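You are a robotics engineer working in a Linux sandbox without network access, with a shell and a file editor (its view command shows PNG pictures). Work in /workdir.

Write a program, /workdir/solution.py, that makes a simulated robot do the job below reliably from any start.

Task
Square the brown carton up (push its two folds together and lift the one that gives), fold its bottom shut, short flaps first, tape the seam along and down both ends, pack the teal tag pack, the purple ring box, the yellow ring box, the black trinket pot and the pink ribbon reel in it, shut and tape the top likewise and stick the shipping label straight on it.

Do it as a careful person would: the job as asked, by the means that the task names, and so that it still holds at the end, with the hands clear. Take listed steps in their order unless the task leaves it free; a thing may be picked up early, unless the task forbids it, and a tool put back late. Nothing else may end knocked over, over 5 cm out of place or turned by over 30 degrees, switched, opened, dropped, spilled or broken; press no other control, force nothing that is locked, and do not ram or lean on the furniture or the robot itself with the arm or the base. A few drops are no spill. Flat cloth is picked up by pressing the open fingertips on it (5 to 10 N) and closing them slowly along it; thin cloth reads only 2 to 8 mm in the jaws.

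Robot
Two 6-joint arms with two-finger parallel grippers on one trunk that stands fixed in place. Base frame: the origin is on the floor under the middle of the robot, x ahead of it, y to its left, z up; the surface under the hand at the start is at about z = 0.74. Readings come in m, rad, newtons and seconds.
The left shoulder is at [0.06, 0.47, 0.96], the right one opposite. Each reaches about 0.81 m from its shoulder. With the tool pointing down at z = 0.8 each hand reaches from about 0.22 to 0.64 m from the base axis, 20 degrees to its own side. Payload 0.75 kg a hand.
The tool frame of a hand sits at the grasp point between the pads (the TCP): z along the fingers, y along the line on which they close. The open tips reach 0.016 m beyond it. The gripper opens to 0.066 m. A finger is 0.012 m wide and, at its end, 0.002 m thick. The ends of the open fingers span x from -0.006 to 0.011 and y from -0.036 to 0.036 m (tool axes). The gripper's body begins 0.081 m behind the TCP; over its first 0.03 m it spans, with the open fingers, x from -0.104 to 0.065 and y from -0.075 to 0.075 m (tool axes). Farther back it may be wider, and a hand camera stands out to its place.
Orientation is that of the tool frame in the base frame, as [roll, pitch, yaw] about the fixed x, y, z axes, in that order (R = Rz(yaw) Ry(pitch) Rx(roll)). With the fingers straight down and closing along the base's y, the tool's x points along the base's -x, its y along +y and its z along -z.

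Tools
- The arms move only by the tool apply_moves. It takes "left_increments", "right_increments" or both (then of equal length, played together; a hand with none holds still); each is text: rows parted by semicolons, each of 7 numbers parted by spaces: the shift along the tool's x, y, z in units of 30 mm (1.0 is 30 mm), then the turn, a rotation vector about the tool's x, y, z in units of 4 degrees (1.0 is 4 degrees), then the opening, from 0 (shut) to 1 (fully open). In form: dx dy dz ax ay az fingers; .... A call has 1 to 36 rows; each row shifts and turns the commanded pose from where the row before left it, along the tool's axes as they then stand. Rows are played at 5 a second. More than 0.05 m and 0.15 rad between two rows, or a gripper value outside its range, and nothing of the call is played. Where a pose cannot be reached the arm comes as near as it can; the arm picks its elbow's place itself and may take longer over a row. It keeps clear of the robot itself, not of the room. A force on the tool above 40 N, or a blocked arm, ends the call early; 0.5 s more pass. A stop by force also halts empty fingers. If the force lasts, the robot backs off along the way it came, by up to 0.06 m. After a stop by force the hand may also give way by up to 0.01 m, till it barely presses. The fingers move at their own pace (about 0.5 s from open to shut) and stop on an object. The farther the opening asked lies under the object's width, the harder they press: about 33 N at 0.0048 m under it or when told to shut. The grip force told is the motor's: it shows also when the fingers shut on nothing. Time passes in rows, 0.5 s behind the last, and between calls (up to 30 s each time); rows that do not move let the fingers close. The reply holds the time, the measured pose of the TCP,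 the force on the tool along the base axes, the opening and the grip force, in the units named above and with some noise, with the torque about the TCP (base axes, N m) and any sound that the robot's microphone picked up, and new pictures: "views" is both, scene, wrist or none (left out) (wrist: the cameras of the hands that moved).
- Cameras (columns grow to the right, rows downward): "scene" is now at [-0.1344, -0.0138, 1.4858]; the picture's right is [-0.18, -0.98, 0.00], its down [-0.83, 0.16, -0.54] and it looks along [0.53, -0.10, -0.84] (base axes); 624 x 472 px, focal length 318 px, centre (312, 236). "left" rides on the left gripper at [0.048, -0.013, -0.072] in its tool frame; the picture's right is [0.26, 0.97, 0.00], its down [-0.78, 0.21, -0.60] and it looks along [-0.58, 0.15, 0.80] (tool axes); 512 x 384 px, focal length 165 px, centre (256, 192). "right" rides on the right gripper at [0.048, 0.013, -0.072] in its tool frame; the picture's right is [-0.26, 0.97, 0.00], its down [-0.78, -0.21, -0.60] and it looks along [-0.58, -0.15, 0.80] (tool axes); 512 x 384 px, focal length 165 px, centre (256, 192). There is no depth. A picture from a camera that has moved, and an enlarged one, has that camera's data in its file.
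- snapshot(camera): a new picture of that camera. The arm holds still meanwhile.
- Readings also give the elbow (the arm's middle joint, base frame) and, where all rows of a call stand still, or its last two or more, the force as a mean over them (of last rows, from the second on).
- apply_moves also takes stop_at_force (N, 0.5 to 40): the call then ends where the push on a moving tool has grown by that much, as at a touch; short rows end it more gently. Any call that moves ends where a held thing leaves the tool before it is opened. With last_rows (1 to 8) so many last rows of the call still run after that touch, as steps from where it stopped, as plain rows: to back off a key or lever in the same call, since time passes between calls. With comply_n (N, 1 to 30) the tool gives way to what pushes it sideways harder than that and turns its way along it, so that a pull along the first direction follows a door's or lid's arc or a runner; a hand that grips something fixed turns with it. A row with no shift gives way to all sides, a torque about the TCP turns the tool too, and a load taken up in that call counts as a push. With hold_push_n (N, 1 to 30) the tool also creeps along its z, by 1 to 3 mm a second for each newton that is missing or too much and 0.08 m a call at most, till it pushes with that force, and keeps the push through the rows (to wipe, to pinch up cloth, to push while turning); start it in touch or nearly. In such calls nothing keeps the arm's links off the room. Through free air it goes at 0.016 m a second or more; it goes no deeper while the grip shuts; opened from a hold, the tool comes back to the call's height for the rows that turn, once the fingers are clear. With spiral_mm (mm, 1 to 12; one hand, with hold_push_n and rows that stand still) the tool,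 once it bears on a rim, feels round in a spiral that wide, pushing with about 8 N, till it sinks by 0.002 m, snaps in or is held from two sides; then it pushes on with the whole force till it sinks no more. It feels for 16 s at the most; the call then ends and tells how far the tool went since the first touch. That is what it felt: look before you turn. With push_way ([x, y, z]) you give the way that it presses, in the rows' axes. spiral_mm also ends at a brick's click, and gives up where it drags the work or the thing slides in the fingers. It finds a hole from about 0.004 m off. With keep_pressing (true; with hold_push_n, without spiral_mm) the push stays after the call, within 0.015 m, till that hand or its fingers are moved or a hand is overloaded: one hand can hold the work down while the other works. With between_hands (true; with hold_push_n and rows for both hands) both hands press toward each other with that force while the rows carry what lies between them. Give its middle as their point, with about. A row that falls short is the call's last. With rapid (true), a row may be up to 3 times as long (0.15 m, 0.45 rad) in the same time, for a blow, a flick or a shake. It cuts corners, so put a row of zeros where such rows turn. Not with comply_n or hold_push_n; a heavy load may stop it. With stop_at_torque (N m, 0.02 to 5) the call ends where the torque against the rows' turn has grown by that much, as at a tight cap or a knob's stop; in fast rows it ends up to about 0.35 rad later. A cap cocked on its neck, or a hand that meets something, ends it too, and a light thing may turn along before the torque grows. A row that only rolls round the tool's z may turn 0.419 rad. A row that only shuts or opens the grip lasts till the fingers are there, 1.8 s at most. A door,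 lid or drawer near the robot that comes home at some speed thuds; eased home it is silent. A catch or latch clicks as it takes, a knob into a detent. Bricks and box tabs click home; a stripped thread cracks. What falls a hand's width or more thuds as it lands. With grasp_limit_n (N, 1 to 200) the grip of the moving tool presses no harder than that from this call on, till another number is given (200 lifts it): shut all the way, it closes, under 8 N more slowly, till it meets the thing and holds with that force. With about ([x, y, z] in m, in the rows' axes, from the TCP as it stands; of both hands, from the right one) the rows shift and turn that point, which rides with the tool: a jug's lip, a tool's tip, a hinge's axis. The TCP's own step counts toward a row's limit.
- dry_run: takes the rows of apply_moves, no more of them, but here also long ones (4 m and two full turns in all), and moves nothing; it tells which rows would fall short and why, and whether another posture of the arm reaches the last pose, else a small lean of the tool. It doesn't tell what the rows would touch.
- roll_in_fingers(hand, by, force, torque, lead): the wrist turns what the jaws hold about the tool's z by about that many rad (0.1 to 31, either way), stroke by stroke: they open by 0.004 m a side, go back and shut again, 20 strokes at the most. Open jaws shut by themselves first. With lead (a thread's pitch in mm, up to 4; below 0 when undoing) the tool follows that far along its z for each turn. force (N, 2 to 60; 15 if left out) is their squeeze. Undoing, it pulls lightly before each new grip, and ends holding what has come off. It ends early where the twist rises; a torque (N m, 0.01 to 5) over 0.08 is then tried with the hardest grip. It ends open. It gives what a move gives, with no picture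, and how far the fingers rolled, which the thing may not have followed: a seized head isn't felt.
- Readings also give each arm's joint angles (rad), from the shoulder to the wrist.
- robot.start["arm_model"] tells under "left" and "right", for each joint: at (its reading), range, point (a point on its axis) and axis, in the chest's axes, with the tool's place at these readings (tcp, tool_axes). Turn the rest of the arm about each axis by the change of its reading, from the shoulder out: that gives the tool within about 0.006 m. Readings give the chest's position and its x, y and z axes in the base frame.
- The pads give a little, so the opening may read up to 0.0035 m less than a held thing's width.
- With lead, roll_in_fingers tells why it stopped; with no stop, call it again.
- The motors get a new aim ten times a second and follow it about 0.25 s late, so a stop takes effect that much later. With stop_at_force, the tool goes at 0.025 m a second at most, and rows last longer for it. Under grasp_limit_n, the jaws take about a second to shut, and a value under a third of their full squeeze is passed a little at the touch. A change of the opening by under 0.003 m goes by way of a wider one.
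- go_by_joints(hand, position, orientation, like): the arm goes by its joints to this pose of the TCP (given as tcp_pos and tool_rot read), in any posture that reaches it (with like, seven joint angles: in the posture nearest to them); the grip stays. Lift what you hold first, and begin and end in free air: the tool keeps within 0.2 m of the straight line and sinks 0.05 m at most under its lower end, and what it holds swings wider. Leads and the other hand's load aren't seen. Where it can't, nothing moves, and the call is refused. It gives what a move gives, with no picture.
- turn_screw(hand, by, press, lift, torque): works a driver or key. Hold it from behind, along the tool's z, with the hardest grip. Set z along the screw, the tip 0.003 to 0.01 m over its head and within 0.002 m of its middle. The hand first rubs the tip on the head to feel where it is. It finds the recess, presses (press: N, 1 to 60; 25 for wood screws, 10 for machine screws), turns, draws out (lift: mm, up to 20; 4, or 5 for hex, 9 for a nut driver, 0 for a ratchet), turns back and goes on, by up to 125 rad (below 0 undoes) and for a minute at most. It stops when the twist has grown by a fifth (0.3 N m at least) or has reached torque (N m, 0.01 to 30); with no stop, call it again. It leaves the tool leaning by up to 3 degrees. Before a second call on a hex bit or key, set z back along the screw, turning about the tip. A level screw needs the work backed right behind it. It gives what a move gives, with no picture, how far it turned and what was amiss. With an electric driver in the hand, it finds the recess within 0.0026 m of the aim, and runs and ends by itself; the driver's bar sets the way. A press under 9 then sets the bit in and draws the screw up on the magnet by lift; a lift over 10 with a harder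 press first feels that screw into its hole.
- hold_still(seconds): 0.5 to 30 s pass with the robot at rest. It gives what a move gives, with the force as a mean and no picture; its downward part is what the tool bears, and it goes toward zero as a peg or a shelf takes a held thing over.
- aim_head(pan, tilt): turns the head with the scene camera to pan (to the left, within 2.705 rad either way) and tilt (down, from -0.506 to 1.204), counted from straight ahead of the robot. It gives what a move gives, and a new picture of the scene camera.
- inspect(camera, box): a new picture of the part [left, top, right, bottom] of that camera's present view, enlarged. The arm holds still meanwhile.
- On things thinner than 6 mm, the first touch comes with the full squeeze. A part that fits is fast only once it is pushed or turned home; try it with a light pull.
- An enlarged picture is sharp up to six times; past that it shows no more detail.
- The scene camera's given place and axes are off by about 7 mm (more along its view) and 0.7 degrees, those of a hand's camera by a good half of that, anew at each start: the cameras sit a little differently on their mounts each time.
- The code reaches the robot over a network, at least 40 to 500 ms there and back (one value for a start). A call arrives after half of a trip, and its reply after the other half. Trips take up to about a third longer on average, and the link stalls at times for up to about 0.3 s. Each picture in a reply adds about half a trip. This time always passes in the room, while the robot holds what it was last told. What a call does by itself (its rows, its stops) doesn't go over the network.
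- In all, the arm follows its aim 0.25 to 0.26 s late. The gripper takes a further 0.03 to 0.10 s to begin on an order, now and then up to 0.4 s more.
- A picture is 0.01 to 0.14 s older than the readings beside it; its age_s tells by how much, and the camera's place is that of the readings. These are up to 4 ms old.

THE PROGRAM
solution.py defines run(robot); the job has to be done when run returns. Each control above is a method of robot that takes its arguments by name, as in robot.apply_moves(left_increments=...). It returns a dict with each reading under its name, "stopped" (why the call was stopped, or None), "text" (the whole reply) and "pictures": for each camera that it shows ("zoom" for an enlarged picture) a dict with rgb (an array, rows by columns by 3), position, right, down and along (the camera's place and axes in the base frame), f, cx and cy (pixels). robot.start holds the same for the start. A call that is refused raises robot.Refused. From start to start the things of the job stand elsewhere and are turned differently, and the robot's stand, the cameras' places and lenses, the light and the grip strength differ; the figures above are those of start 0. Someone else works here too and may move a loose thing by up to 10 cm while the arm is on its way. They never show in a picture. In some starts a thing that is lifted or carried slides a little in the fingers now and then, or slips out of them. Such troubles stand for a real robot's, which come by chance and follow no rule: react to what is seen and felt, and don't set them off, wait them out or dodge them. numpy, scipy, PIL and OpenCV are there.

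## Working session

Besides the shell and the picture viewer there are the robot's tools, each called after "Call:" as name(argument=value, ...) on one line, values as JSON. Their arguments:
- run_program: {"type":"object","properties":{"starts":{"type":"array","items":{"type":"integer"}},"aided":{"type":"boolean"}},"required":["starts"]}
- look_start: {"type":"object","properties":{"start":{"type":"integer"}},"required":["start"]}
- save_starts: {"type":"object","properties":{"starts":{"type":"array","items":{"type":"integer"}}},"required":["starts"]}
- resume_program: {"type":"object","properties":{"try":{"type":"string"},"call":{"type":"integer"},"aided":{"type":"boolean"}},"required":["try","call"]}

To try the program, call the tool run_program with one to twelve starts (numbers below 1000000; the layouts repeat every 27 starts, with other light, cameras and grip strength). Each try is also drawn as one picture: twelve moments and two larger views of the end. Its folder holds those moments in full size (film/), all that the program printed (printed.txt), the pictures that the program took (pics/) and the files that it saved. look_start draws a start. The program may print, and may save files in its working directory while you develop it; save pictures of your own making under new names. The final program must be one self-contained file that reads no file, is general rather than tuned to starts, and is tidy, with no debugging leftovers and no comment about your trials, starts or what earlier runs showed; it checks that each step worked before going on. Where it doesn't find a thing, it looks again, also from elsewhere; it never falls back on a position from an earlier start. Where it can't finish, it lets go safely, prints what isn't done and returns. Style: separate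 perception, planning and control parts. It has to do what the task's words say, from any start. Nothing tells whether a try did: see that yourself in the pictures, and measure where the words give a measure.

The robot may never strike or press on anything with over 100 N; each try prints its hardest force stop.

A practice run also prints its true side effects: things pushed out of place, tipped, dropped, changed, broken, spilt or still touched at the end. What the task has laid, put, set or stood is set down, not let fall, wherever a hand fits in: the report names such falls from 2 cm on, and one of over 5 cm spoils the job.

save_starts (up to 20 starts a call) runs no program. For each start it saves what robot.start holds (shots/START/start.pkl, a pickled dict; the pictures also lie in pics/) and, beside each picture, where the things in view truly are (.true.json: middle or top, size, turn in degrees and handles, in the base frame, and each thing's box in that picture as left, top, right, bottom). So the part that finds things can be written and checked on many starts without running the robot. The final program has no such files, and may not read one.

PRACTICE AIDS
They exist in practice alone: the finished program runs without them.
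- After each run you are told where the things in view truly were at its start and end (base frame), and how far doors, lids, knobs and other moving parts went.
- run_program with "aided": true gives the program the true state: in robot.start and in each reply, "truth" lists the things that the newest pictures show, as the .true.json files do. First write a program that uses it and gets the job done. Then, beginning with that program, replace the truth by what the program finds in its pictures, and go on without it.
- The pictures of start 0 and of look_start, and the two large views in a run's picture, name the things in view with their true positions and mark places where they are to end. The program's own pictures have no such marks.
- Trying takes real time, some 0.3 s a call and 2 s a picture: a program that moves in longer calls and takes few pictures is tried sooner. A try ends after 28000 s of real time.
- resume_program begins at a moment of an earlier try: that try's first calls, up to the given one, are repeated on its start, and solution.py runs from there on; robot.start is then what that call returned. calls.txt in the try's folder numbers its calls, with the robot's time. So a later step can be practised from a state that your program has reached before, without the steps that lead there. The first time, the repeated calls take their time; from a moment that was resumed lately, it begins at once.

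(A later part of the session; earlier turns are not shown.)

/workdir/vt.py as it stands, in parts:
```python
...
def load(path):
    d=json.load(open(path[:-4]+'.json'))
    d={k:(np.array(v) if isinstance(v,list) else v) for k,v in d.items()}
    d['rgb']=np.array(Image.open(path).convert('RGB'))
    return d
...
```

```bash
cd /workdir && cat src/a_geom.py src/b_control.py
```

```text
import math

import cv2
import numpy as np
from scipy import ndimage, optimize, sparse
from scipy.spatial.transform import Rotation

# ======================================================================================
# Geometry and kinematics
# ======================================================================================

X, Y, Z = np.eye(3)
HANDS = ('left', 'right')
TABLE = 0.74
rad, deg = math.radians, math.degrees


class Trouble(Exception):
    """A step could not be done."""


def vec(*values):
    return np.array(values, float)


def unit(v):
    return np.asarray(v, float) / np.linalg.norm(v)


def turn(axis, angle):
    x, y, z = unit(axis)
    cross = np.array([[0, -z, y], [z, 0, -x], [-y, x, 0]])
    return np.eye(3) + math.sin(angle) * cross + (1 - math.cos(angle)) * cross @ cross


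def rotvec(matrix):
    return Rotation.from_matrix(matrix).as_rotvec()


def wrap(angle, period=2 * math.pi):
    return (angle + period / 2) % period - period / 2


def heading(angle):
    return vec(math.cos(angle), math.sin(angle), 0)


def bearing(v):
    return math.atan2(v[1], v[0])


class Pose:
    """A rigid frame: place p and axes R (columns)."""

    def __init__(self, p=(0, 0, 0), R=None):
        self.p = np.array(p, float)
        self.R = np.eye(3) if R is None else np.array(R, float)

    def __matmul__(self, other):
        return Pose(self.p + self.R @ other.p, self.R @ other.R)

    def __repr__(self):
        return 'Pose(%s, z=%s, y=%s)' % (self.p.round(4), self.R[:, 2].round(3), self.R[:, 1].round(3))

    def inv(self):
        return Pose(-self.R.T @ self.p, self.R.T)

    def at(self, *local):
        """Local point(s) in the outer frame."""
        return np.asarray(local[0] if len(local) == 1 else local, float) @ self.R.T + self.p

    def local(self, point):
        return (np.asarray(point, float) - self.p) @ self.R

    def shifted(self, shift):
        return Pose(self.p + shift, self.R)

    def turned(self, axis, angle, about=None):
        about = self.p if about is None else about
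        R = turn(axis, angle)
        return Pose(about + R @ (self.p - about), R @ self.R)

    def toward(self, other, share):
        step = Rotation.from_rotvec(share * rotvec(self.R.T @ other.R)).as_matrix()
        return Pose(self.p + share * (other.p - self.p), self.R @ step)

    def gap(self, other):
        return np.linalg.norm(other.p - self.p), np.linalg.norm(rotvec(self.R.T @ other.R))


def nudge(six):
    """The pose given by a shift and a rotation vector."""
    return Pose(six[:3], Rotation.from_rotvec(six[3:6]).as_matrix())


def tool_axes(fingers, closing):
    """Tool axes with z along `fingers` and y as near to `closing` as can be."""
    z = unit(fingers)
    y = unit(closing - z * (closing @ z))
    return np.column_stack([np.cross(y, z), y, z])


class ArmModel:
    """Closed-form kinematics of one arm, with the joints counted as on the right arm."""

    UPPER, FORE, HAND, CRANK = 0.3059, 0.300, 0.1997, 0.1965
    LOW = vec(-2.9, -1.73, 0.1, -2.9, -1.75, -2.9)
    HIGH = vec(2.9, 1.14, 3.0, 2.9, 2.1, 2.9)
    FLANGE = np.array([[0., 0, 1], [0, 1, 0], [-1, 0, 0]])

    def __init__(self, hand):
        side = -1 if hand == 'left' else 1
        self.shoulder = vec(0.06, -0.47 * side, 0.96)
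        self.signs = vec(side, 1, 1, side, 1, side)

    def from_reading(self, angles):
        return np.delete(np.asarray(angles, float), 2) * self.signs

    def to_reading(self, q):
        return [float(a) for a in np.insert(q * self.signs, 2, 0.0)]

    def links(self, q):
        """Elbow, wrist and tool pose at joint angles q."""
        waist = turn(Z, q[0])
        lean = q[1] + self.CRANK
        elbow = self.shoulder + self.UPPER * waist @ vec(math.sin(lean), 0, math.cos(lean))
        fore = waist @ turn(Y, q[1] + q[2] - math.pi / 2)
        wrist = elbow + self.FORE * fore[:, 0]
        R = fore @ turn(X, q[3]) @ turn(Y, q[4]) @ turn(X, q[5]) @ self.FLANGE
        return elbow, wrist, Pose(wrist + self.HAND * R[:, 2], R)

    def tool(self, q):
        return self.links(q)[2]

    def torques(self, q, force, point):
        """Joint torques that exert the force at a point given in the tool's frame."""
        here = self.tool(q).at(point)
        return np.array([(self.tool(q + step).at(point) - here) @ force / 1e-5 for step in 1e-5 * np.eye(6)])

    def postures(self, pose):
        """Both wrist postures that reach the pose (joint limits aside), or none."""
        d = pose.p - self.HAND * pose.R[:, 2] - self.shoulder
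        span = np.linalg.norm(d)
        if not 0.03 < span < self.UPPER + self.FORE:
            return []
        inner = math.acos((self.UPPER ** 2 + span ** 2 - self.FORE ** 2) / (2 * self.UPPER * span))
        knee = math.acos((self.UPPER ** 2 + self.FORE ** 2 - span ** 2) / (2 * self.UPPER * self.FORE))
        lean = math.atan2(math.hypot(d[0], d[1]), d[2]) - inner
        q0, q1, q2 = bearing(d), lean - self.CRANK, math.pi - knee + self.CRANK
        M = (turn(Z, q0) @ turn(Y, q1 + q2 - math.pi / 2)).T @ pose.R @ self.FLANGE.T
        bend = math.acos(np.clip(M[0, 0], -1, 1))
        q3, q5 = math.atan2(M[1, 0], -M[2, 0]), math.atan2(M[0, 1], M[0, 2])
        return [vec(q0, q1, q2, q3, bend, q5),
                vec(q0, q1, q2, wrap(q3 + math.pi), -bend, wrap(q5 + math.pi))]

    def margin(self, q):
        """How far (rad) the posture is from joint ends and from the stretched elbow."""
        return min(np.min(q - self.LOW), np.min(self.HIGH - q), q[2] - self.CRANK - 0.1)

    def solve(self, pose, near=None):
        """The posture nearest to `near` (else the one with the wrist bent down), or None."""
        options = self.postures(pose)
        if not options:
            return None
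        if near is None:
            return min(options, key=lambda q: abs(q[3]) + 10 * (self.margin(q) < 0))
        options = [near + wrap(q - near) for q in options]
        return min(options, key=lambda q: np.abs(q - near).sum())


ARMS = {hand: ArmModel(hand) for hand in HANDS}
# ======================================================================================
# Control: absolute moves on top of the robot's incremental rows
# ======================================================================================

FULL_OPENING = 0.066


class Arm:
    """One arm's state: where it is meant to be and what its motors were last told."""

    PLAY = vec(0.005, 0.011, 0.0085, 0.004, 0.0035, 0.006)  # how far each joint trails, by friction
    STIFFNESS = vec(80, 250, 250, 50, 80, 30)  # N m / rad
    PUSH_STEP = 4.0  # N a row

    def __init__(self, hand, reading):
        self.hand, self.model = hand, ARMS[hand]
        self.offsets = np.zeros(6)  # true joint angles less their readings
        self.lead = np.zeros(6)
        self.push = np.zeros(3)  # the force that the tool is to exert
        self.strain = np.zeros(6)  # what the joints are told beyond their place for that force
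        self.opening = FULL_OPENING
        self.read(reading)
        self.anchor(1.0, self.joints)

    def read(self, reading):
        self.read_joints = self.model.from_reading(reading[self.hand + '_joint angles'])
        self.width = reading[self.hand + '_gripper_width']
        self.force = np.array(reading[self.hand + '_ft_force'])

    @property
    def joints(self):
        return self.read_joints + self.offsets

    @property
    def pose(self):
        return self.model.tool(self.joints)

    @property
    def aim(self):
        return self.model.tool(self.posture)

    def anchor(self, share, posture=None):
        """Take it that the present command stands for a posture this much nearer to the measured one."""
        posture = self.posture if posture is None else posture
        self.posture = self.model.solve(self.model.tool(posture).toward(self.pose, share), self.joints)
        if self.posture is None:
            self.posture = self.joints
        self.command = self.model.tool(self.posture - self.offsets + self.lead + self.strain)

    def plan(self, poses):
        """The postures along the poses; raises where one is out of reach."""
        postures, q = [], self.posture
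        for pose in poses:
            q = self.model.solve(pose, q)
            if q is None or self.model.margin(q) < 0:
                raise Trouble('the %s hand cannot reach %s %s' % (self.hand, pose, q))
            postures.append(q)
        return postures

    def row(self, posture, opening, push):
        """The increment that takes the arm to the posture, each joint led by its play."""
        self.lead = np.clip(self.lead + 8 * (posture - self.posture), -self.PLAY, self.PLAY)
        change = push - self.push
        self.push = self.push + change * min(1.0, self.PUSH_STEP / max(np.linalg.norm(change), 1e-9))
        self.strain = self.model.torques(posture, self.push, np.zeros(3)) / self.STIFFNESS
        command = self.model.tool(posture - self.offsets + self.lead + self.strain)
        step = self.command.inv() @ command
        self.posture, self.command, self.opening = posture, command, opening
        values = [*(step.p / 0.03), *(rotvec(step.R) / rad(4)), np.clip(opening / FULL_OPENING, 0, 1)]
        return ' '.join('%.4f' % v for v in values)


class Driver:
    """Plays paths of true, absolute tool poses with one or both arms."""

    ROW_TIME, MAX_ROWS = 0.2, 36

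    def __init__(self, robot):
        self.robot = robot
        self.reading = robot.start
        self.arms = {hand: Arm(hand, robot.start) for hand in HANDS}
        self.left, self.right = self.arms['left'], self.arms['right']

    def call(self, name, **arguments):
        reply = getattr(self.robot, name)(**arguments)
        if 'left_joint angles' in reply:
            self.reading = reply
            for arm in self.arms.values():
                arm.read(reply)
        return reply

    def play(self, paths, free=(), **options):
        """Play {hand: [(posture, opening, push), ...]}, one a row. Returns why it was stopped, or None.

        The hands in `free` touch nothing at the end, so their miss there corrects later commands.
        """
        easing = max((math.ceil(np.linalg.norm(self.arms[hand].push) / Arm.PUSH_STEP) for hand in free), default=0)
        paths = {hand: [(self.arms[hand].posture, self.arms[hand].opening, path[0][2])] * easing + path
                 for hand, path in paths.items()}
        count = max(max(len(path), math.ceil(np.linalg.norm(path[-1][2] - self.arms[hand].push) / Arm.PUSH_STEP))
                    for hand, path in paths.items())
        for first in range(0, count, self.MAX_ROWS):
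            rows = range(first, min(count, first + self.MAX_ROWS))
            texts = {hand + '_increments': '; '.join(self.arms[hand].row(*path[min(k, len(path) - 1)]) for k in rows)
                     for hand, path in paths.items()}
            for key, why in self.call('dry_run', **texts).items():
                if key.endswith('would fall short') and why:
                    raise Trouble('the %s: %s' % (key, why))
            stopped = self.call('apply_moves', views='none', **texts, **options)['stopped']
            if stopped:
                for hand in paths:
                    self.arms[hand].lead[:] = self.arms[hand].strain[:] = self.arms[hand].push[:] = 0
                    self.arms[hand].anchor(1.0)
                return stopped
        for hand in free:
            arm = self.arms[hand]
            miss = arm.pose.gap(arm.aim)[0]
            if miss > 0.018: print('  MISS', hand, round(miss, 3), arm.aim.p)  # DEV
            arm.anchor(0.6 * min(1.0, 0.012 / max(miss, 1e-6)))
        return None

    def move(self, goals, speed=0.12, spin=0.55, rest=0, push={}, **options):
        """Move the hands in step along straight legs: {hand: pose or [pose or (pose, opening), ...]}."""
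        legs = {}
        for hand, points in goals.items():
            opening, legs[hand] = self.arms[hand].opening, []
            for point in points if isinstance(points, list) else [points]:
                pose, opening = point if isinstance(point, tuple) else (point, opening)
                legs[hand].append((pose, opening))
        steps = {hand: [] for hand in goals}
        last = {hand: self.arms[hand].aim for hand in goals}
        for k in range(max(len(leg) for leg in legs.values())):
            now = {hand: leg[min(k, len(leg) - 1)] for hand, leg in legs.items()}
            gaps = [last[hand].gap(pose) for hand, (pose, _) in now.items()]
            rows = max(1, *(math.ceil(max(d / speed, a / spin) / self.ROW_TIME - 1e-6) for d, a in gaps))
            for hand, (pose, opening) in now.items():
                steps[hand] += [(last[hand].toward(pose, (i + 1) / rows), opening) for i in range(rows)]
                last[hand] = pose
        paths = {}
        for hand, path in steps.items():
            poses, openings = zip(*path, *[path[-1]] * rest)
            paths[hand] = [(q, opening, push.get(hand, np.zeros(3))) for q, opening in zip(self.arms[hand].plan(poses), openings)]
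        return self.play(paths, **options)

    def go(self, goals, **options):
        """Like move, for paths that end in free air."""
        return self.move(goals, free=tuple(goals), **options)

    def settle(self, goals, tolerance=0.002, tries=2):
        """Correct the hands, in free air, until they stand at the goals."""
        for _ in range(tries):
            off = {hand: goal for hand, goal in goals.items() if self.arms[hand].pose.gap(goal)[0] > tolerance}
            if not off:
                break
            for hand in off:
                self.arms[hand].anchor(0.6)
            self.go(off)

    def grip(self, hand, width, **options):
        arm = self.arms[hand]
        self.play({hand: [(arm.posture, width, arm.push)]}, **options)
        return arm.width

    def glide(self, goals, speed=0.17, spin=0.55):
        """Go through free air along straight lines in joint space: {hand: pose, posture or a list of them}."""
        paths = {}
        for hand, points in goals.items():
            arm = self.arms[hand]
            q, paths[hand] = arm.posture, []
            for point in points if isinstance(points, list) else [points]:
                goal = arm.model.solve(point) if isinstance(point, Pose) else point
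                if goal is None or arm.model.margin(goal) < 0:
                    raise Trouble('the %s hand cannot reach %s %s' % (hand, point, goal))
                fine = [arm.model.tool(q + (goal - q) * s) for s in np.linspace(0, 1, 21)]
                seconds = 20 * max(max(d / speed, a / spin) for d, a in map(Pose.gap, fine, fine[1:]))
                rows = max(1, math.ceil(max(seconds, np.abs(goal - q).max() / (2 * spin)) / self.ROW_TIME))
                paths[hand] += [(q + (goal - q) * (i + 1) / rows, arm.opening, np.zeros(3)) for i in range(rows)]
                q = goal
        return self.play(paths, free=tuple(goals))
```

```bash
cd /workdir && cat src/c_cameras.py src/p_job.py src/z_dev.py build.py
```

```text
# ======================================================================================
# Perception: pictures, and the calibration of cameras and joints against one another
# ======================================================================================

class Picture:
    """An image with the pose (x right, y down, z along) and lens of the camera that took it."""

    def __init__(self, rgb, pose, f, centre):
        self.rgb, self.pose, self.f, self.centre = rgb, pose, f, np.array(centre, float)

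    @classmethod
    def given(cls, data):
        axes = Rotation.from_matrix(np.column_stack([data['right'], data['down'], data['along']]))
        return cls(np.asarray(data['rgb']), Pose(data['position'], axes.as_matrix()), data['f'],
                   (data['cx'], data['cy']))

    def pixels(self, points):
        """Where the points show; far outside the image for those behind the camera."""
        local = self.pose.local(points)
        return self.centre + self.f * local[..., :2] / np.maximum(local[..., 2:], 1e-3)

    def rays(self, pixels):
        flat = (np.asarray(pixels, float) - self.centre) / self.f
        return np.concatenate([flat, np.ones_like(flat[..., :1])], -1) @ self.pose.R.T

    def on_level(self, pixels, height):
        rays = self.rays(pixels)
        return self.pose.p + rays * (height - self.pose.p[2]) / rays[..., 2:]

    def shows(self, points, border=2):
        pixels = self.pixels(points)
        return np.all((pixels > border) & (pixels < np.array(self.rgb.shape[1::-1]) - border), -1)

    def sample(self, points):
        """Colours at an image-shaped array of points."""
        pixels = np.clip(self.pixels(points) - 0.5, -10, 5000).astype(np.float32)
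        return cv2.remap(self.rgb, pixels[..., 0], pixels[..., 1], cv2.INTER_LINEAR, borderMode=cv2.BORDER_REPLICATE)


def grid(frame, xs, ys, step):
    """Points on a frame's x-y plane: x along the columns, y down the rows."""
    x, y = np.meshgrid(np.arange(*xs, step), np.arange(*ys, step))
    return frame.at(np.stack([x, y, np.zeros_like(x)], -1))


class Features:
    """SIFT features of a picture, taken after warping it onto a plane so that all views look alike."""

    STEP = 0.0012

    def __init__(self, picture, points):
        grey = cv2.cvtColor(picture.sample(points), cv2.COLOR_RGB2GRAY)
        keys, codes = cv2.SIFT_create(600, contrastThreshold=0.02).detectAndCompute(
            grey, picture.shows(points, 4).astype(np.uint8))
        small = [i for i, key in enumerate(keys) if key.size < 14]
        self.spots = np.array([keys[i].pt for i in small], np.float32).reshape(-1, 2)
        self.angles = np.array([keys[i].angle for i in small])
        self.sizes = np.array([keys[i].size for i in small])
        if small:
            self.codes = np.sqrt(codes[small] / codes[small].sum(1, keepdims=True))
            places = points[0, 0] + self.spots @ np.array([points[0, 1] - points[0, 0], points[1, 0] - points[0, 0]])
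            self.flat = (picture.pixels(places) - picture.centre) / picture.f

    def matches(self, other, slack):
        """Index pairs of features that look alike and agree with one plane to within `slack`."""
        if min(len(self.spots), len(other.spots)) < 8:
            return []
        unlike = 2 - 2 * self.codes @ other.codes.T
        i, j = np.nonzero(unlike < 0.32)
        fits = ((np.linalg.norm(self.spots[i] - other.spots[j], axis=1) < 0.09 / self.STEP)
                & (np.abs(wrap(self.angles[i] - other.angles[j], 360)) < 25)
                & (np.abs(np.log(self.sizes[i] / other.sizes[j])) < 0.4))
        table = np.full(unlike.shape, 4, np.float32)
        table[i[fits], j[fits]] = unlike[i[fits], j[fits]]
        i, j = np.arange(len(table)), table.argmin(1)
        best, second = np.partition(table, 1, axis=1)[:, :2].T
        clear = (table.argmin(0)[j] == i) & (best < 0.16) & (best < 0.5 * second)
        i, j = i[clear], j[clear]
        if len(i) < 8:
            return []
        agree = cv2.findHomography(self.spots[i], other.spots[j], cv2.RANSAC, slack / self.STEP)[1]
        return list(zip(i[agree[:, 0] > 0], j[agree[:, 0] > 0])) if agree is not None and agree.sum() >= 7 else []


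def feature_tracks(pictures):
    """Sightings of points common to several pictures: (picture index, track index, ray slopes)."""
    upright = Pose((0.63, 0, TABLE), tool_axes(vec(0.87, 0, -0.5), vec(-0.5, 0, -0.87)))
    level = Pose((0, 0, TABLE + 0.015), tool_axes(-Z, -X))
    planes = [(grid(upright, (-0.25, 0.5), (-0.42, 0.06), Features.STEP), 0.003),
              (grid(level, (-0.38, 0.6), (-0.72, -0.2), Features.STEP), 0.01)]
    sightings, links = {}, []
    for plane, (points, slack) in enumerate(planes):
        found = [Features(picture, points) for picture in pictures]
        for a, b in zip(*np.triu_indices(len(found), 1)):
            for pair in found[a].matches(found[b], slack):
                keys = [(view, plane, *found[view].flat[k].round(5)) for view, k in zip((a, b), pair)]
                links.append([sightings.setdefault(key, len(sightings)) for key in keys])
    if not links:
        raise Trouble('the cameras see nothing in common')
    graph = sparse.coo_matrix((np.ones(len(links)), np.transpose(links)), shape=(len(sightings),) * 2)
    track = sparse.csgraph.connected_components(graph, directed=False)[1]
    table = np.array(list(sightings))
    view = table[:, 0].astype(int)
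    length = np.bincount(track)
    distinct = np.bincount(np.unique(np.c_[track, view], axis=0)[:, 0])
    keep = ((length >= 3) & (length == distinct))[track]
    return view[keep], np.unique(track[keep], return_inverse=True)[1], table[keep, 2:]


class Calibration:
    """Joint offsets and camera mounts, found by making the rays of all cameras meet."""

    SPREAD = np.r_[np.tile([0.03] * 6 + [0.004] * 3 + [0.008] * 3, 2), [0.007] * 3, [0.012] * 3]

    def __init__(self, values=None):
        self.values = np.zeros(len(self.SPREAD)) if values is None else values

    def offsets(self, hand):
        return self.values[12 * HANDS.index(hand):][:6]

    def true_pose(self, camera, given, read_joints):
        """Where a camera truly stood that was reported at `given`."""
        if camera == 'scene':
            return given @ nudge(self.values[24:])
        model = ARMS[camera]
        mount = model.tool(read_joints).inv() @ given @ nudge(self.values[12 * HANDS.index(camera) + 6:])
        return model.tool(read_joints + self.offsets(camera)) @ mount

    @classmethod
    def fit(cls, shots):
        """shots: [(camera, picture as given, joint readings)]. Returns the fit and its doubt (m) at the tools."""
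        view, track, flat = feature_tracks([picture for _, picture, _ in shots])
        bearings = np.c_[flat, np.ones(len(flat))] / np.sqrt(1 + (flat ** 2).sum(1, keepdims=True))
        gather = sparse.csr_matrix((np.ones(len(track)), (track, np.arange(len(track)))))
        weight = np.ones(len(track))

        def misses(values):
            poses = [cls(values).true_pose(camera, picture.pose, q) for camera, picture, q in shots]
            origin = np.array([pose.p for pose in poses])[view]
            ray = np.einsum('nij,nj->ni', np.array([pose.R for pose in poses])[view], bearings)
            across = (np.eye(3) - ray[:, :, None] * ray[:, None, :]) * weight[:, None, None]
            normal = (gather @ across.reshape(-1, 9)).reshape(-1, 3, 3) + 1e-6 * np.eye(3)
            pull = gather @ np.einsum('nij,nj->ni', across, origin) + 1e-6 * vec(0.6, 0, 0.8)
            seen = np.linalg.solve(normal, pull[..., None])[track, :, 0] - origin
            return np.cross(ray, seen) / np.linalg.norm(seen, axis=1, keepdims=True)

        def costs(values):
            return np.r_[(misses(values) * np.sqrt(weight)[:, None]).ravel() / 0.004, values / cls.SPREAD]

        values = np.zeros(len(cls.SPREAD))
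        for _ in range(10):
            now = costs(values)
            slopes = np.transpose([(costs(values + step) - now) / 1e-6 for step in 1e-6 * np.eye(len(values))])
            values = values - np.linalg.lstsq(slopes, now, rcond=None)[0]
            miss = np.linalg.norm(misses(values), axis=1)
            weight = 1 / (1 + (miss / (2 * np.median(miss))) ** 2)
        spread = np.sqrt(np.diag(np.linalg.inv(slopes.T @ slopes)))
        print('calibration', len(track), np.bincount(view), np.median(miss), (values * 1000).round(0), (spread * 1000).round(1))  # DEV
        return cls(values), 0.4 * spread[[0, 1, 2, 12, 13, 14]].max() + np.median(miss)


class Eyes:
    """Takes pictures whose camera poses are the true ones."""

    def __init__(self, driver):
        self.driver = driver
        self.calibration = Calibration()
        self.head = None

    def aim_head(self, pan, tilt):
        self.head = Picture.given(self.driver.call('aim_head', pan=pan, tilt=tilt)['pictures']['scene'])

    def raw(self, camera, box=None):
        """A shot as the robot reports it: (camera, picture, joint readings)."""
        if box is None:
            data = self.driver.call('snapshot', camera=camera)['pictures'][camera]
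        else:
            data = self.driver.call('inspect', camera=camera, box=box)['pictures']['zoom']
        joints = self.driver.arms[camera].read_joints if camera in HANDS else None
        return camera, Picture.given(data), joints

    def corrected(self, shot):
        camera, picture, joints = shot
        return Picture(picture.rgb, self.calibration.true_pose(camera, picture.pose, joints), picture.f,
                       picture.centre)

    def look(self, camera):
        return self.corrected(self.raw(camera))

    def box_around(self, point, radius):
        """The part of the head camera's view that holds a ball, shaped like the whole view."""
        head = self.corrected(('scene', self.head, None))
        size = np.array(head.rgb.shape[1::-1])
        half = np.minimum(size / size[1] * head.f * radius / head.pose.local(point)[2], size / 2)
        middle = np.clip(head.pixels(point), half, size - half)
        return [int(round(v)) for v in (*(middle - half), *(middle + half))]

    def zoom(self, point, radius):
        """An enlarged picture of the head camera around a point."""
        return self.corrected(self.raw('scene', self.box_around(point, radius)))


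# ======================================================================================
# The job
# ======================================================================================

MIRROR = {'right': vec(1, 1, 1, 1, 1, 1), 'left': vec(-1, 1, 1, -1, 1, -1)}
PARKED = vec(-0.25, -0.70, 2.25, 0, 1.5, -0.25)
SURVEY = [vec(0.70, 0.30, 1.55, 0.0, 1.05, 0.15), vec(0.90, 0.35, 1.60, -0.83, 1.40, -0.05),
          vec(1.28, 0.08, 1.95, -0.80, 1.35, 0.72), vec(1.33, -0.10, 2.10, -0.90, 1.12, 2.30),
          vec(0.55, -0.22, 2.36, -0.80, 0.45, 0.90), vec(-0.07, -0.62, 2.44, 0.78, 1.10, -0.30)]


def park(driver, hands=HANDS):
    driver.glide({hand: PARKED * MIRROR[hand] for hand in hands})


def calibrate(driver, eyes):
    eyes.aim_head(-0.12, 0.88)
    shots = []
    for posture in SURVEY:
        driver.glide({hand: posture * MIRROR[hand] for hand in HANDS})
        driver.call('hold_still', seconds=0.5)
        shots += [eyes.raw(hand) for hand in HANDS]
    park(driver)
    for point, radius in (((0.7, -0.1, 0.87), 0.17), ((0.47, 0.17, 0.77), 0.17), ((0.45, -0.3, 0.76), 0.22)):
        shots.append(eyes.raw('scene', eyes.box_around(vec(*point), radius)))
    eyes.calibration, doubt = Calibration.fit(shots)
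    for hand, arm in driver.arms.items():
        arm.offsets = eyes.calibration.offsets(hand)
        arm.anchor(0.0, arm.posture + arm.offsets)
    return shots


# ---- development helpers (not part of the final program) ----
import pickle, base64, time
np.set_printoptions(precision=4, suppress=True, linewidth=200)
TRUTH = {}; LAST = {}
def T(name): return TRUTH.get(name)
def angs():
    return ' '.join('%s=%d' % (''.join(w[0] for w in t['name'].split()[2:]), round(t['now'])) for t in TRUTH.values() if 'now' in t and (abs(t['now']) >= 1 or 'wall' in t['name']))
def show(d, tag, hands=HANDS):
    c = T('brown carton inside')
    print('[%s] #%d' % (tag, d.robot.n), ' | '.join('%s %s e%s F%s w%.1f' % (h[0], d.arms[h].pose.p.round(3), ((d.arms[h].pose.p - d.arms[h].aim.p) * 1000).round(0), d.arms[h].force.round(0), d.arms[h].width * 1000) for h in hands),
          angs(), (c['top'], c['yaw']) if c else '', (d.reading.get('stopped') or '')[:50], *[l[:80] for l in d.reading['text'].split('\n') if 'sound' in l or 'hear' in l])
LOG = []
class Counting:
    def __init__(self, robot, n=0):
        self._r = robot; self.n = n; self.start = robot.start; self.Refused = robot.Refused
        self.note(robot.start)
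    def note(self, r):
        if r.get('truth') is not None:
            TRUTH.clear(); TRUTH.update({t['name']: t for t in r['truth']}); LAST.update(TRUTH)
    def __getattr__(self, name):
        f = getattr(self._r, name)
        def g(**k):
            self.n += 1
            r = f(**k); self.note(r)
            return r
        return g
def plain(x):
    if isinstance(x, Pose): return ('Pose', x.p, x.R)
    if isinstance(x, dict): return {k: plain(v) for k, v in x.items()}
    if isinstance(x, list): return [plain(v) for v in x]
    return x
def unplain(x):
    if isinstance(x, tuple) and len(x) == 3 and isinstance(x[0], str) and x[0] == 'Pose': return Pose(x[1], x[2])
    if isinstance(x, dict): return {k: unplain(v) for k, v in x.items()}
    if isinstance(x, list): return [unplain(v) for v in x]
    return x
def checkpoint(d, eyes, tag, **extra):
    h = eyes.head
    st = dict(n=d.robot.n, arms={k: {f: getattr(a, f) for f in ('offsets', 'lead', 'push', 'strain', 'opening', 'posture', 'command')} for k, a in d.arms.items()},
              cal=eyes.calibration.values, head=(h.rgb.shape[:2] + (0,), h.pose.p, h.pose.R, h.f, h.centre),
              reading={k: v for k, v in d.reading.items() if k != 'pictures'}, extra=extra)
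    pickle.dump(plain(st), open('ck_%s.pkl' % tag, 'wb'))
    print('CHECKPOINT', tag, 'call', d.robot.n, 't', d.reading['time'])
def begin(robot):
    if RESUME is None:
        d = Driver(Counting(robot)); eyes = Eyes(d); d.shots = calibrate(d, eyes); checkpoint(d, eyes, 'cal')
        return d, eyes, {}
    st = unplain(pickle.loads(base64.b64decode(RESUME)))
    c = Counting(robot, st['n']); c.start = st['reading']; c.note(st['reading'])
    d = Driver(c); eyes = Eyes(d)
    for k, a in st['arms'].items(): vars(d.arms[k]).update(a)
    eyes.calibration = Calibration(st['cal']); s, p, R, f, ce = st['head']; eyes.head = Picture(np.zeros(s), Pose(p, R), f, ce)
    return d, eyes, st['extra']
def keep(pic, name):
    pickle.dump((pic.rgb, pic.pose.p, pic.pose.R, pic.f, pic.centre), open('%s.pic' % name, 'wb'))
    cv2.imwrite('%s.png' % name, pic.rgb[..., ::-1]); return pic
def loadpic(path):
    rgb, p, R, f, c = pickle.load(open(path, 'rb')); return Picture(rgb, Pose(p, R), f, c)
def truegun(guess):
    """true gun frame (origin roller centre) from truth"""
    t = T('red tape gun')
    if t is None: return None
    c = np.array(t['centre']); h = np.array(t['handles'][0])
    def res(w):
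        R = Rotation.from_rotvec(w).as_matrix() @ guess.R
        return [*((R @ vec(-0.093, -0.018, 0) - (h - c)) / 0.0005), (deg(math.acos(np.clip(R[2, 2], -1, 1))) - t['tilt']) / 0.3,
                deg(wrap(bearing(R[:, 0]) - rad(t['yaw']))) * math.hypot(R[0, 0], R[1, 0]) / 0.3, *(w * 2)]
    s = optimize.least_squares(res, np.zeros(3) + 1e-3)
    R = Rotation.from_rotvec(s.x).as_matrix() @ guess.R
    if s.cost > 10: print('  (truegun cost %.1f)' % s.cost)
    return Pose(c - R @ vec(-0.142, 0.051, 0), R)
def gs(G):
    return 'roller %s x %s axis %s' % (G.p, G.R[:, 0].round(3), G.R[:, 2].round(3))
def chk(hand, poses, q=None):
    A = ARMS[hand]; out = []
    for P in poses:
        q = A.solve(P, q)
        out.append(None if q is None else (np.degrees(q).round(0), round(A.margin(q), 2)))
    return out
def trueflat():
    if T('brown carton'):
        t = T('brown carton'); u = heading(rad(t['yaw'])); return Pose(vec(*t['centre'][:2], TABLE), np.column_stack([u, np.cross(Z, u), Z]))
    t = LAST['brown carton inside']; u = heading(rad(t['yaw'])); v = np.cross(Z, u)
    return Pose(vec(*t['top'][:2], TABLE) + 0.04 * v, np.column_stack([u, v, Z]))
def tip(point, fingers, closing, x=0.0025, y=0):
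    R = tool_axes(fingers, closing); return Pose(point - R @ vec(x, y, 0.016), R)
def lean(hand, point, tau):
    """finger direction leaning tau degrees away from the shoulder"""
    r = unit((point - ARMS[hand].shoulder) * vec(1, 1, 0))
    return r * math.sin(rad(tau)) - Z * math.cos(rad(tau)), np.cross(Z, r)
def dry(d, paths):
    texts = {}
    for h, poses in paths.items():
        last = d.arms[h].command; rows = []
        for P in poses:
            s = last.inv() @ P; last = P
            rows.append(' '.join('%.4f' % v for v in [*(s.p / 0.03), *(rotvec(s.R) / rad(4)), d.arms[h].opening / FULL_OPENING]))
        texts[h + '_increments'] = '; '.join(rows)
    return d.robot.dry_run(**texts)
def axes(tau, psi, roll, base=X):
    """fingers lean tau toward heading psi from base; roll 0 = closing in the vertical plane (y forward-up)"""
    w = turn(Z, rad(psi)) @ base; f = w * math.sin(rad(tau)) - Z * math.cos(rad(tau))
    return f, turn(f, rad(roll)) @ (w * math.cos(rad(tau)) + Z * math.sin(rad(tau)))
def lowtip(point, fc, opening=0):
    R = tool_axes(*fc); g = opening / 2
    cs = np.array([[x, y, .016] for x in (-.006, .008) for y in (-g - .002, g + .002)]); z = (cs @ R.T)[:, 2]
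    return Pose(point - R @ cs[z < z.min() + 0.001].mean(0), R)
def A(n):
    if n == 'wall':
        return next((a for a in (A('left wall'), A('right wall'), A('back wall') and 180 - A('back wall')) if a is not None), None)
    return (T('brown carton ' + n) or {}).get('now')
#!/usr/bin/env python3
"""build.py exp/x.py [runs/NNN/ck_tag.pkl]  -> solution.py (dev build)"""
import sys,glob,base64
src=''.join(open(f).read() for f in sorted(glob.glob('/workdir/src/*.py')))
res=None
if len(sys.argv)>2:
    res=base64.b64encode(open(glob.glob(sys.argv[2])[0],'rb').read()).decode()
src+='\nRESUME = %r\n'%res+open(sys.argv[1]).read()
open('/workdir/solution.py','w').write(src)
compile(src,'solution.py','exec')
```

```bash
cd /workdir && cat exp/common.py exp/e22.py exp/e23.py exp/e24.py geo.py lib.py; ls exp tmp runs
```

```text
def held(th, side, splay, r=0.042, oblique=20, along=0.0, flip=1):
    """tool pose, in the standing tube's frame, pinching a long flap"""
    t, s, o = rad(th), rad(splay), rad(oblique)
    e = vec(0, side * math.sin(s), math.cos(s))
    crease = vec(side * 0.075 * math.cos(t) + along, side * (0.075 * math.sin(t) + 0.0017), 0.165)
    return Pose(crease + r * e, tool_axes(-e * math.cos(o) + X * math.sin(o), flip * np.cross(e, X)))
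def lying(C, th):
    """standing-type frame of the tube that lies with its front wall in frame C"""
    u, v = C.R[:, 0], C.R[:, 1]; t = rad(th)
    return Pose(C.at(0.075 * math.cos(t), 0.12, 0.0034 + 0.075 * math.sin(t)), np.column_stack([-u, -Z, -v]))
def raised(C, th, tilt, yaw, centre):
    """the lying tube tilted up about its far edge, yawed, with the middle of its walls over centre"""
    S = lying(C, th).turned(C.R[:, 0], -rad(tilt), C.at(0, 0.12, 0)).turned(Z, rad(yaw))
    return S.shifted((centre - S.at(0, 0, 0.12)) * vec(1, 1, 0))
def run(robot):
    d,eyes,st=begin(robot)
    C=trueflat(); G=Pose([0.445,-0.06,TABLE],np.column_stack([-Y,X,Z]))
    d.left.opening=d.right.opening=0
    def both(F,h): return {'left':lowtip(F.at(-0.06,0,h),axes(28,-60,-90)),'right':lowtip(F.at(0.11,0,h+0.004),axes(15,60,0))}
    up=both(C,0.2); lo=both(C,0.05)
    d.glide({h:[up[h],lo[h]] for h in HANDS}); d.go(both(C,0.02),speed=0.08)
    P={h:-9*Z for h in HANDS}
    d.move(both(C,0.008),speed=0.05); d.move(both(C,0.008),push=P); show(d,'press')
    d.move(both(G,0.008),push=P,speed=0.05,rest=1); show(d,'dragged')
    d.go(both(G,0.06)); show(d,'up')
    C=trueflat(); u,v=C.R[:,0],C.R[:,1]
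    checkpoint(d,eyes,'drag',C=C)
    U=0.015; f,c=axes(45,12,0,v)
    def L(uu,vv,h): return lowtip(C.at(uu,vv,h),axes(42,-72,-90,v),0.04)
    def R(uu,vv,h): return tip(C.at(uu,vv,h),f,c,y=-0.033)
    def where(): return C.local(d.right.pose.at(0.0025,-0.033,0.016))
    d.left.opening=0.04; d.right.opening=0.066
    print(chk('left',[L(0,0.015,0.01)]),chk('right',[R(U,-0.13,0.01)]))
    d.glide({'left':[L(-0.03,0.015,0.12),L(-0.01,0.015,0.05)],'right':[R(0.1,-0.135,0.12),R(U,-0.135,0.06)]})
    d.go({'right':R(U,-0.135,0.02),'left':L(-0.01,0.015,0.025)},speed=0.08)
    h=0.006
    d.go({'right':R(U,-0.135,h)},speed=0.04); print(where())
    d.move({'left':L(-0.01,0.015,0.009)},speed=0.05); d.move({'left':L(-0.01,0.015,0.009)},push={'left':-14*Z}); show(d,'pin',['left'])
    d.move({'right':R(U,-0.116,h)},speed=0.04); show(d,'in',['right']); print(where())
    def arc(th,r=0.07): return R(U,-0.045-r*math.cos(rad(th)),h+r*math.sin(rad(th)))
    def step(tag,P,**k):
        d.move({'right':P},speed=0.05,**k); print(tag,A('left bottom flap'),where(),d.right.force,(T('brown carton') or {}).get('centre'))
    step('up',[arc(10),arc(20),arc(30),arc(40)])
    step('down',[arc(25),arc(8)])
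    step('deep',arc(8,0.06))
    step('up',[arc(25,0.06),arc(45,0.06),arc(60,0.06)])
    step('down',[arc(45,0.06),arc(25,0.065),arc(10,0.1)])
    d.go({'right':R(0.1,-0.14,0.1),'left':L(-0.03,0.015,0.1)}); show(d,'free')
    checkpoint(d,eyes,'bent',C=trueflat())
def run(robot):
    d,eyes,st=begin(robot)
    C=trueflat(); u,v=C.R[:,0],C.R[:,1]
    def L(uu,vv,h): return lowtip(C.at(uu,vv,h),axes(40,-30,-90,v))
    def R(uu,h,tau=32,vv=-0.04): return tip(C.at(uu,vv,h),*axes(tau,90,0,v),y=-0.033)
    def where(): return C.local(d.right.pose.at(0.0025,-0.033,0.016))
    d.left.opening=0; d.right.opening=0.066
    print(chk('left',[L(-0.04,-0.11,0.004)]),chk('right',[R(0.27,0.003),R(0.11,0.14,55)]))
    d.glide({'left':[L(-0.04,-0.135,0.12),L(-0.04,-0.135,0.05)],'right':[R(0.27,0.12),R(0.272,0.05)]})
    d.go({'left':L(-0.04,-0.135,0.015),'right':R(0.272,0.015)},speed=0.06)
    d.go({'left':L(-0.04,-0.128,0.007),'right':R(0.272,0.003)},speed=0.04); print(where())
    d.move({'left':[L(-0.04,-0.11,0.007),L(-0.04,-0.11,0.003)]},speed=0.04); d.move({'left':L(-0.04,-0.11,0.003)},push={'left':-16*Z}); show(d,'pin',['left'])
    d.move({'right':R(0.255,0.003)},speed=0.04); show(d,'in',['right']); print(where())
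    checkpoint(d,eyes,'inC',C=C)
    def arc(t,r=0.145): return R(0.11+r*math.cos(rad(t)),0.003+r*math.sin(rad(t)),min(55,32+t/2))
    def step(tag,P,**k):
        d.move({'right':P},speed=0.05,**k); print(tag,A('left wall'),A('left bottom flap'),A('front bottom flap'),where(),d.right.force,[(T('brown carton') or {}).get(k) for k in ('centre','yaw','tilt')])
    for t in (5,10,20,30): step(t,arc(t))
    step('back',[arc(20),arc(10),arc(3)])
    step('deep',arc(3,0.135))
    for t in (20,35,50): step(t,arc(t,0.135))
    eyes.zoom(C.at(0.05,-0.05,0.05),0.22); show(d,'look')
    checkpoint(d,eyes,'up',C=C)
    step('back',[arc(35,0.135),arc(20,0.135),arc(8,0.135)])
def run(robot):
    d,eyes,st=begin(robot)
    C=trueflat(); u,v=C.R[:,0],C.R[:,1]
    def L(uu,vv,h): return lowtip(C.at(uu,vv,h),axes(40,-30,-90,v))
    def R(uu,h,tau=32,vv=-0.04): return tip(C.at(uu,vv,h),*axes(tau,90,0,v),y=-0.033)
    def arc(t,r=0.145): return R(0.11+r*math.cos(rad(t)),0.003+r*math.sin(rad(t)),min(55,32+t/2))
    d.move({'right':[arc(35,0.135),arc(20,0.135),arc(8,0.14),R(0.28,0.03,35)]},speed=0.06)
    d.go({'left':[L(-0.04,-0.14,0.015),L(-0.04,-0.14,0.06)],'right':R(0.28,0.08,10)})
    C=trueflat(); u,v=C.R[:,0],C.R[:,1]; t0=A('wall'); print(t0)
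    def S(uu,h): return lowtip(C.at(uu,0,h),axes(35,-90,-90,v),0.066)
    def K(t,back=0,below=0.018):
        c=C.at(0.11+0.15*math.cos(rad(t))+0.003+back,0,0.005+0.15*math.sin(rad(t)))
        Rm=tool_axes(*axes(max(0,10-t/6),90,90,v)); return Pose(c-Rm@vec(0.009+0.3*below,0,0.016-below),Rm)
    d.left.opening=0.066
    print(chk('left',[S(-0.12,0.003)]),chk('right',[K(16),K(90),K(120)]),K(16).R[:,0])
    d.glide({'left':[S(-0.125,0.12),S(-0.125,0.05)],'right':[K(t0,0.015).shifted(0.05*Z)]})
    d.go({'left':S(-0.122,0.003),'right':K(t0,0.012)},speed=0.05)
    checkpoint(d,eyes,'sq',C=C); print(A('wall'))
    def step(ts,f=0):
        d.move({'left':S(-0.112,0.002),'right':[K(t) for t in ts]},speed=0.05,push={'left':f*u,'right':-f*u})
        print(ts,A('wall'),A('left bottom flap'),d.left.force,d.right.force,((d.right.pose.p-d.right.aim.p)*1000).round(),[(T('brown carton') or {}).get(k) for k in ('centre','yaw','tilt')])
    step([t0],3); step([t0+5],6); step([30],6); step([45],4); step([60],3); step([75,90],2)
    d.call('hold_still',seconds=3); print(A('wall'))
    step([75,60,45,30],0)
    step([45,60,75,90,105,118],2)
    eyes.zoom(C.at(0.0,-0.05,0.08),0.22)
    checkpoint(d,eyes,'over',C=C)
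    step([105,90,75,60,45],0)
"""offline clearance model"""
from lib import *
def boxpts(x,y,z,n=4): return np.array([[a,b,c] for a in np.linspace(*x,n) for b in np.linspace(*y,n) for c in np.linspace(*z,n)])
def handpts(opening):
    g=opening/2; P=[]; N=[]
    for s in (-1,1):
        for t in np.linspace(0,1,8):
            z=0.016-0.068*t
            for x in (-0.006-0.023*t,0.008+0.021*t):
                for y in (0,0.002+min(0.024,0.026*t)): P.append([x,s*(g+y),z]); N.append('finger')
        for p in boxpts((-0.029,0.029),(s*g,s*(g+0.026)),(-0.075,-0.052),2): P.append(p); N.append('finger')
    for n,b in (('rail',((-.025,.025),(-.076,.076),(-.10,-.075))),('d405',((-.12,-.07),(-.021,.021),(-.135,-.093))),('arm405',((-.07,-.02),(-.012,.012),(-.125,-.10))),('cube',((.04,.062),(-.022,.022),(-.097,-.072))),('motor',((-.04,.025),(-.025,.025),(-.135,-.10))),('wrist',((-.035,.035),(-.035,.035),(-.235,-.135)))):
        for p in boxpts(*b): P.append(p); N.append(n)
    return np.array(P),np.array(N)
def world(hand,pose,opening):
    P,N=handpts(opening); W=pose.at(P); q=ARMS[hand].solve(pose)
    if q is not None:
        el,wr,_=ARMS[hand].links(q); F=np.array([el+(wr-el)*t+o for t in np.linspace(0.3,1,8) for o in np.r_[np.eye(3),-np.eye(3)]*0.03])
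        W=np.r_[W,F]; N=np.r_[N,['fore']*len(F)]
    return W,N
def boxdist(W,F,half):
    e=np.abs(F.local(W))-half; return np.linalg.norm(np.maximum(e,0),axis=1)+np.minimum(e.max(1),0)
PLATE=(Pose([-0.3,0,0.4]),vec(0.478,1,0.433))
def report(hand,pose,opening=0.0,boxes={},tag='',skip=()):
    W,N=world(hand,pose,opening); q=ARMS[hand].solve(pose); out=[]
    for n,(F,h) in dict(plate=PLATE,table=(Pose([0.6,0,0.64]),vec(0.38,1,0.1)),**boxes).items():
        dd=boxdist(W,F,h); m=~np.isin(N,skip) if n!='plate' else np.ones(len(N),bool)
        if n=='table': m=N!='finger'
        k=np.where(m)[0][dd[m].argmin()]
        if dd[k]<0.04: out.append('%s/%s %d'%(n,N[k],dd[k]*1000))
    print(tag,hand[0],None if q is None else (np.degrees(q).round(0).astype(int).tolist(),round(float(ARMS[hand].margin(q)),2)),*out,sep=' | ')
def between(Pl,ol,Pr,orr):
    A,Na=world('left',Pl,ol); B,Nb=world('right',Pr,orr); D=np.linalg.norm(A[:,None]-B[None],axis=2); i,j=np.unravel_index(D.argmin(),D.shape); return round(D.min()*1000),str(Na[i]),str(Nb[j])
def tube(C,th,T=0.0034):
    """panels of the lying carton at wall angle th (deg): name -> (frame, half sizes), walls and flaps together"""
    t=rad(th); e=vec(math.cos(t),0,math.sin(t)); n=vec(-math.sin(t),0,math.cos(t)); A=vec(-.11,0,T); B=vec(.11,0,T); Rw=np.column_stack([e,Y,n])
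    return {'left':(C@Pose(A+.075*e+T/2*n,Rw),vec(.075,.12,T/2)),'right':(C@Pose(B+.075*e-T/2*n,Rw),vec(.075,.12,T/2)),'back':(C@Pose(A+.15*e+.11*X+T/2*Z),vec(.11,.12,T/2))}
def clear(hand,pose,opening,boxes,skip=()):
    W,N=world(hand,pose,opening); m=~np.isin(N,skip); out={}
    for n,(F,h) in boxes.items():
        dd=boxdist(W[m],F,h); out[n]=(round(dd.min()*1000),str(N[m][dd.argmin()]))
    return out
def tube2(C,th,fl=0,T=0.0034):
    """like tube, with the left bottom flap bent outward by fl deg"""
    b=tube(C,th); F,h=b['left']; H=F@Pose([0,-.045,0],turn(X,-rad(fl)))
    b['left']=(F@Pose([0,.0375,0]),vec(.075,.0825,T/2)); b['flap']=(H@Pose([0,-.0375,0]),vec(.075,.0375,T/2)); return b
def score(hand,P,opening,boxes={},need=0.008):
    q=ARMS[hand].solve(P)
    if q is None: return -9,'reach',None
    W,N=world(hand,P,opening); s={'joint':ARMS[hand].margin(q)/0.15*need,'q4':(abs(q[4])-0.2)/0.15*need,'plate':boxdist(W,*PLATE).min(),'table':W[N!='finger',2].min()-0.74}
    for n,(F,h,*x) in boxes.items(): s[n]=boxdist(W,F,h).min()+(x[0] if x else 0)
    k=min(s,key=s.get); return s[k],k,q
def axes(tau,psi,roll,base=X):
    """fingers lean tau toward heading psi; roll 0 = closing in the vertical plane (y forward-up)"""
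    w=turn(Z,rad(psi))@base; f=w*math.sin(rad(tau))-Z*math.cos(rad(tau)); return f,turn(f,rad(roll))@(w*math.cos(rad(tau))+Z*math.sin(rad(tau)))
import glob as _g
for _f in sorted(_g.glob('/workdir/src/*.py')): exec(compile(open(_f).read(),_f,'exec'))
exp:
common.py
e1.py
e10.py
e11.py
e12.py
e13.py
e14.py
e15.py
e16.py
e17.py
e18.py
e19.py
e2.py
e20.py
e21.py
e22.py
e23.py
e24.py
e3.py
e4.py
e5.py
e6.py
e7.py
e8.py
e9.py

runs:
002_start1
003_start0
004_start0
005_start0
006_start0
007_start0
008_start0
009_start0
010_start0
011_start0
012_start0
013_start0
014_start0
015_start4
016_start7
017_start7
018_start7
019_start2
019_start7
020_start7
021_start7
022_start7
023_start7
024_start7
025_start7
026_start7
027_start7
028_start7
029_start7
030_start7
031_start7
032_start7
033_start7
034_start7
035_start7
036_start7

tmp:
a.png
an1.py
an2.py
an3.py
an4.py
an5.py
an6.py
an7.py
b.png
ba.py
c.py
design.py
m.png
t.py
```

View /workdir/start0/pics/000_scene.png

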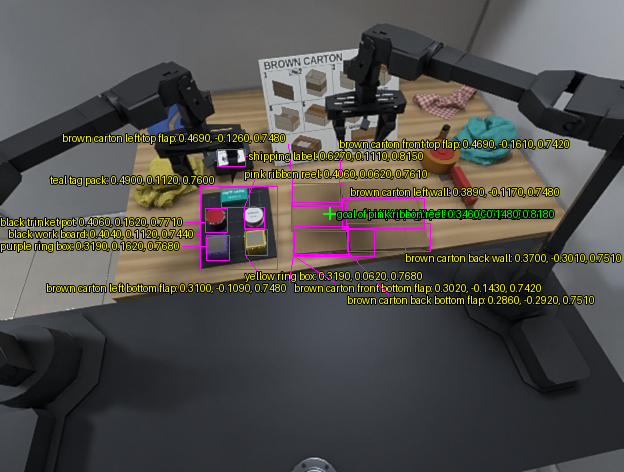

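```bash
cd /workdir && python3 - <<'E'
import json
t=json.load(open('shots/7/pics/000_scene.true.json'))
for x in t['things']: print({k:v for k,v in x.items() if k!='box'})
E
ls runs/036_start7 runs/036_start7/pics runs/033_start7; ls pics
```

```text
{'name': 'brown carton', 'centre': [0.419, -0.052, 0.742], 'size': [0.22, 0.091, 0.004], 'yaw': -85.0, 'tilt': 0, 'foot_top_z': [0.74, 0.743]}
{'name': 'teal tag pack', 'centre': [0.54, 0.212, 0.76], 'size': [0.075, 0.045, 0.024], 'yaw': -90.0, 'tilt': 0, 'foot_top_z': [0.748, 0.772]}
{'name': 'brown carton inside', 'top': [0.379, -0.055, 0.818], 'size': [0.208, 0.138], 'yaw': -85.0}
{'name': 'purple ring box', 'centre': [0.369, 0.262, 0.768], 'size': [0.051, 0.051, 0.04], 'yaw': -90.0, 'tilt': 0, 'foot_top_z': [0.748, 0.788]}
{'name': 'yellow ring box', 'centre': [0.369, 0.162, 0.768], 'size': [0.051, 0.051, 0.04], 'yaw': -90.0, 'tilt': 0, 'foot_top_z': [0.748, 0.788]}
{'name': 'black trinket pot', 'centre': [0.456, 0.262, 0.771], 'size': [0.049, 0.049, 0.046], 'yaw': -90.0, 'tilt': 0, 'foot_top_z': [0.748, 0.794]}
{'name': 'pink ribbon reel', 'centre': [0.456, 0.162, 0.761], 'size': [0.052, 0.052, 0.026], 'yaw': -90.0, 'tilt': 0, 'foot_top_z': [0.748, 0.774]}
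{'name': 'shipping label', 'centre': [0.66, 0.194, 0.815], 'size': [0.076, 0.114, 0.0], 'yaw': -89.0, 'tilt': 0, 'foot_top_z': [0.814, 0.816]}
{'name': 'brown carton left bottom flap', 'centre': [0.336, -0.023, 0.748], 'handles': [[0.309, -0.049, 0.749]], 'moves': 'turns', 'axis': [0.08, -1.0, 0.03], 'pivot': [0.375, -0.02, 0.748], 'now': 0.0, 'shut_open': [90.0, 0.0]}
{'name': 'brown carton front bottom flap', 'centre': [0.335, -0.058, 0.742], 'handles': [[0.303, -0.025, 0.742]], 'moves': 'turns', 'axis': [-0.08, 1.0, 0.0], 'pivot': [0.373, -0.055, 0.742], 'now': 0.0, 'shut_open': [90.0, 0.0]}
{'name': 'black work board', 'centre': [0.454, 0.212, 0.744], 'size': [0.2, 0.25, 0.008], 'yaw': -90.0, 'tilt': 0, 'foot_top_z': [0.74, 0.748]}
{'name': 'brown carton left wall', 'centre': [0.416, -0.017, 0.748], 'moves': 'turns', 'axis': [-1.0, -0.08, 0.0], 'pivot': [0.422, -0.091, 0.749], 'now': 2.0, 'shut_open': [90.0, 0.0]}
{'name': 'brown carton back bottom flap', 'centre': [0.347, -0.208, 0.751], 'handles': [[0.32, -0.246, 0.751]], 'moves': 'turns', 'axis': [0.08, -1.0, 0.0], 'pivot': [0.385, -0.205, 0.751], 'now': 0.0, 'shut_open': [90.0, 0.0]}
{'name': 'brown carton back wall', 'centre': [0.431, -0.201, 0.751], 'moves': 'turns', 'axis': [-1.0, -0.08, 0.0], 'pivot': [0.44, -0.311, 0.749], 'now': 178.0, 'shut_open': [90.0, 0.0]}
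{'name': 'brown carton left top flap', 'centre': [0.496, -0.01, 0.748], 'handles': [[0.525, -0.008, 0.748]], 'moves': 'turns', 'axis': [-0.08, 1.0, -0.03], 'pivot': [0.458, -0.013, 0.748], 'now': 0.0, 'shut_open': [90.0, 0.0]}
{'name': 'brown carton front top flap', 'centre': [0.502, -0.045, 0.742], 'handles': [[0.532, -0.043, 0.742]], 'moves': 'turns', 'axis': [0.08, -1.0, 0.0], 'pivot': [0.464, -0.048, 0.742], 'now': 0.0, 'shut_open': [90.0, 0.0]}
runs/033_start7:
calls.txt
ck_inC.pkl
ck_up.pkl
film
film.png
pics
printed.txt
solution.py

runs/036_start7:
calls.txt
ck_over.pkl
ck_sq.pkl
film
film.png
pics
printed.txt
solution.py

runs/036_start7/pics:
123_zoom.json
123_zoom.png
153_zoom.json
153_zoom.png
```

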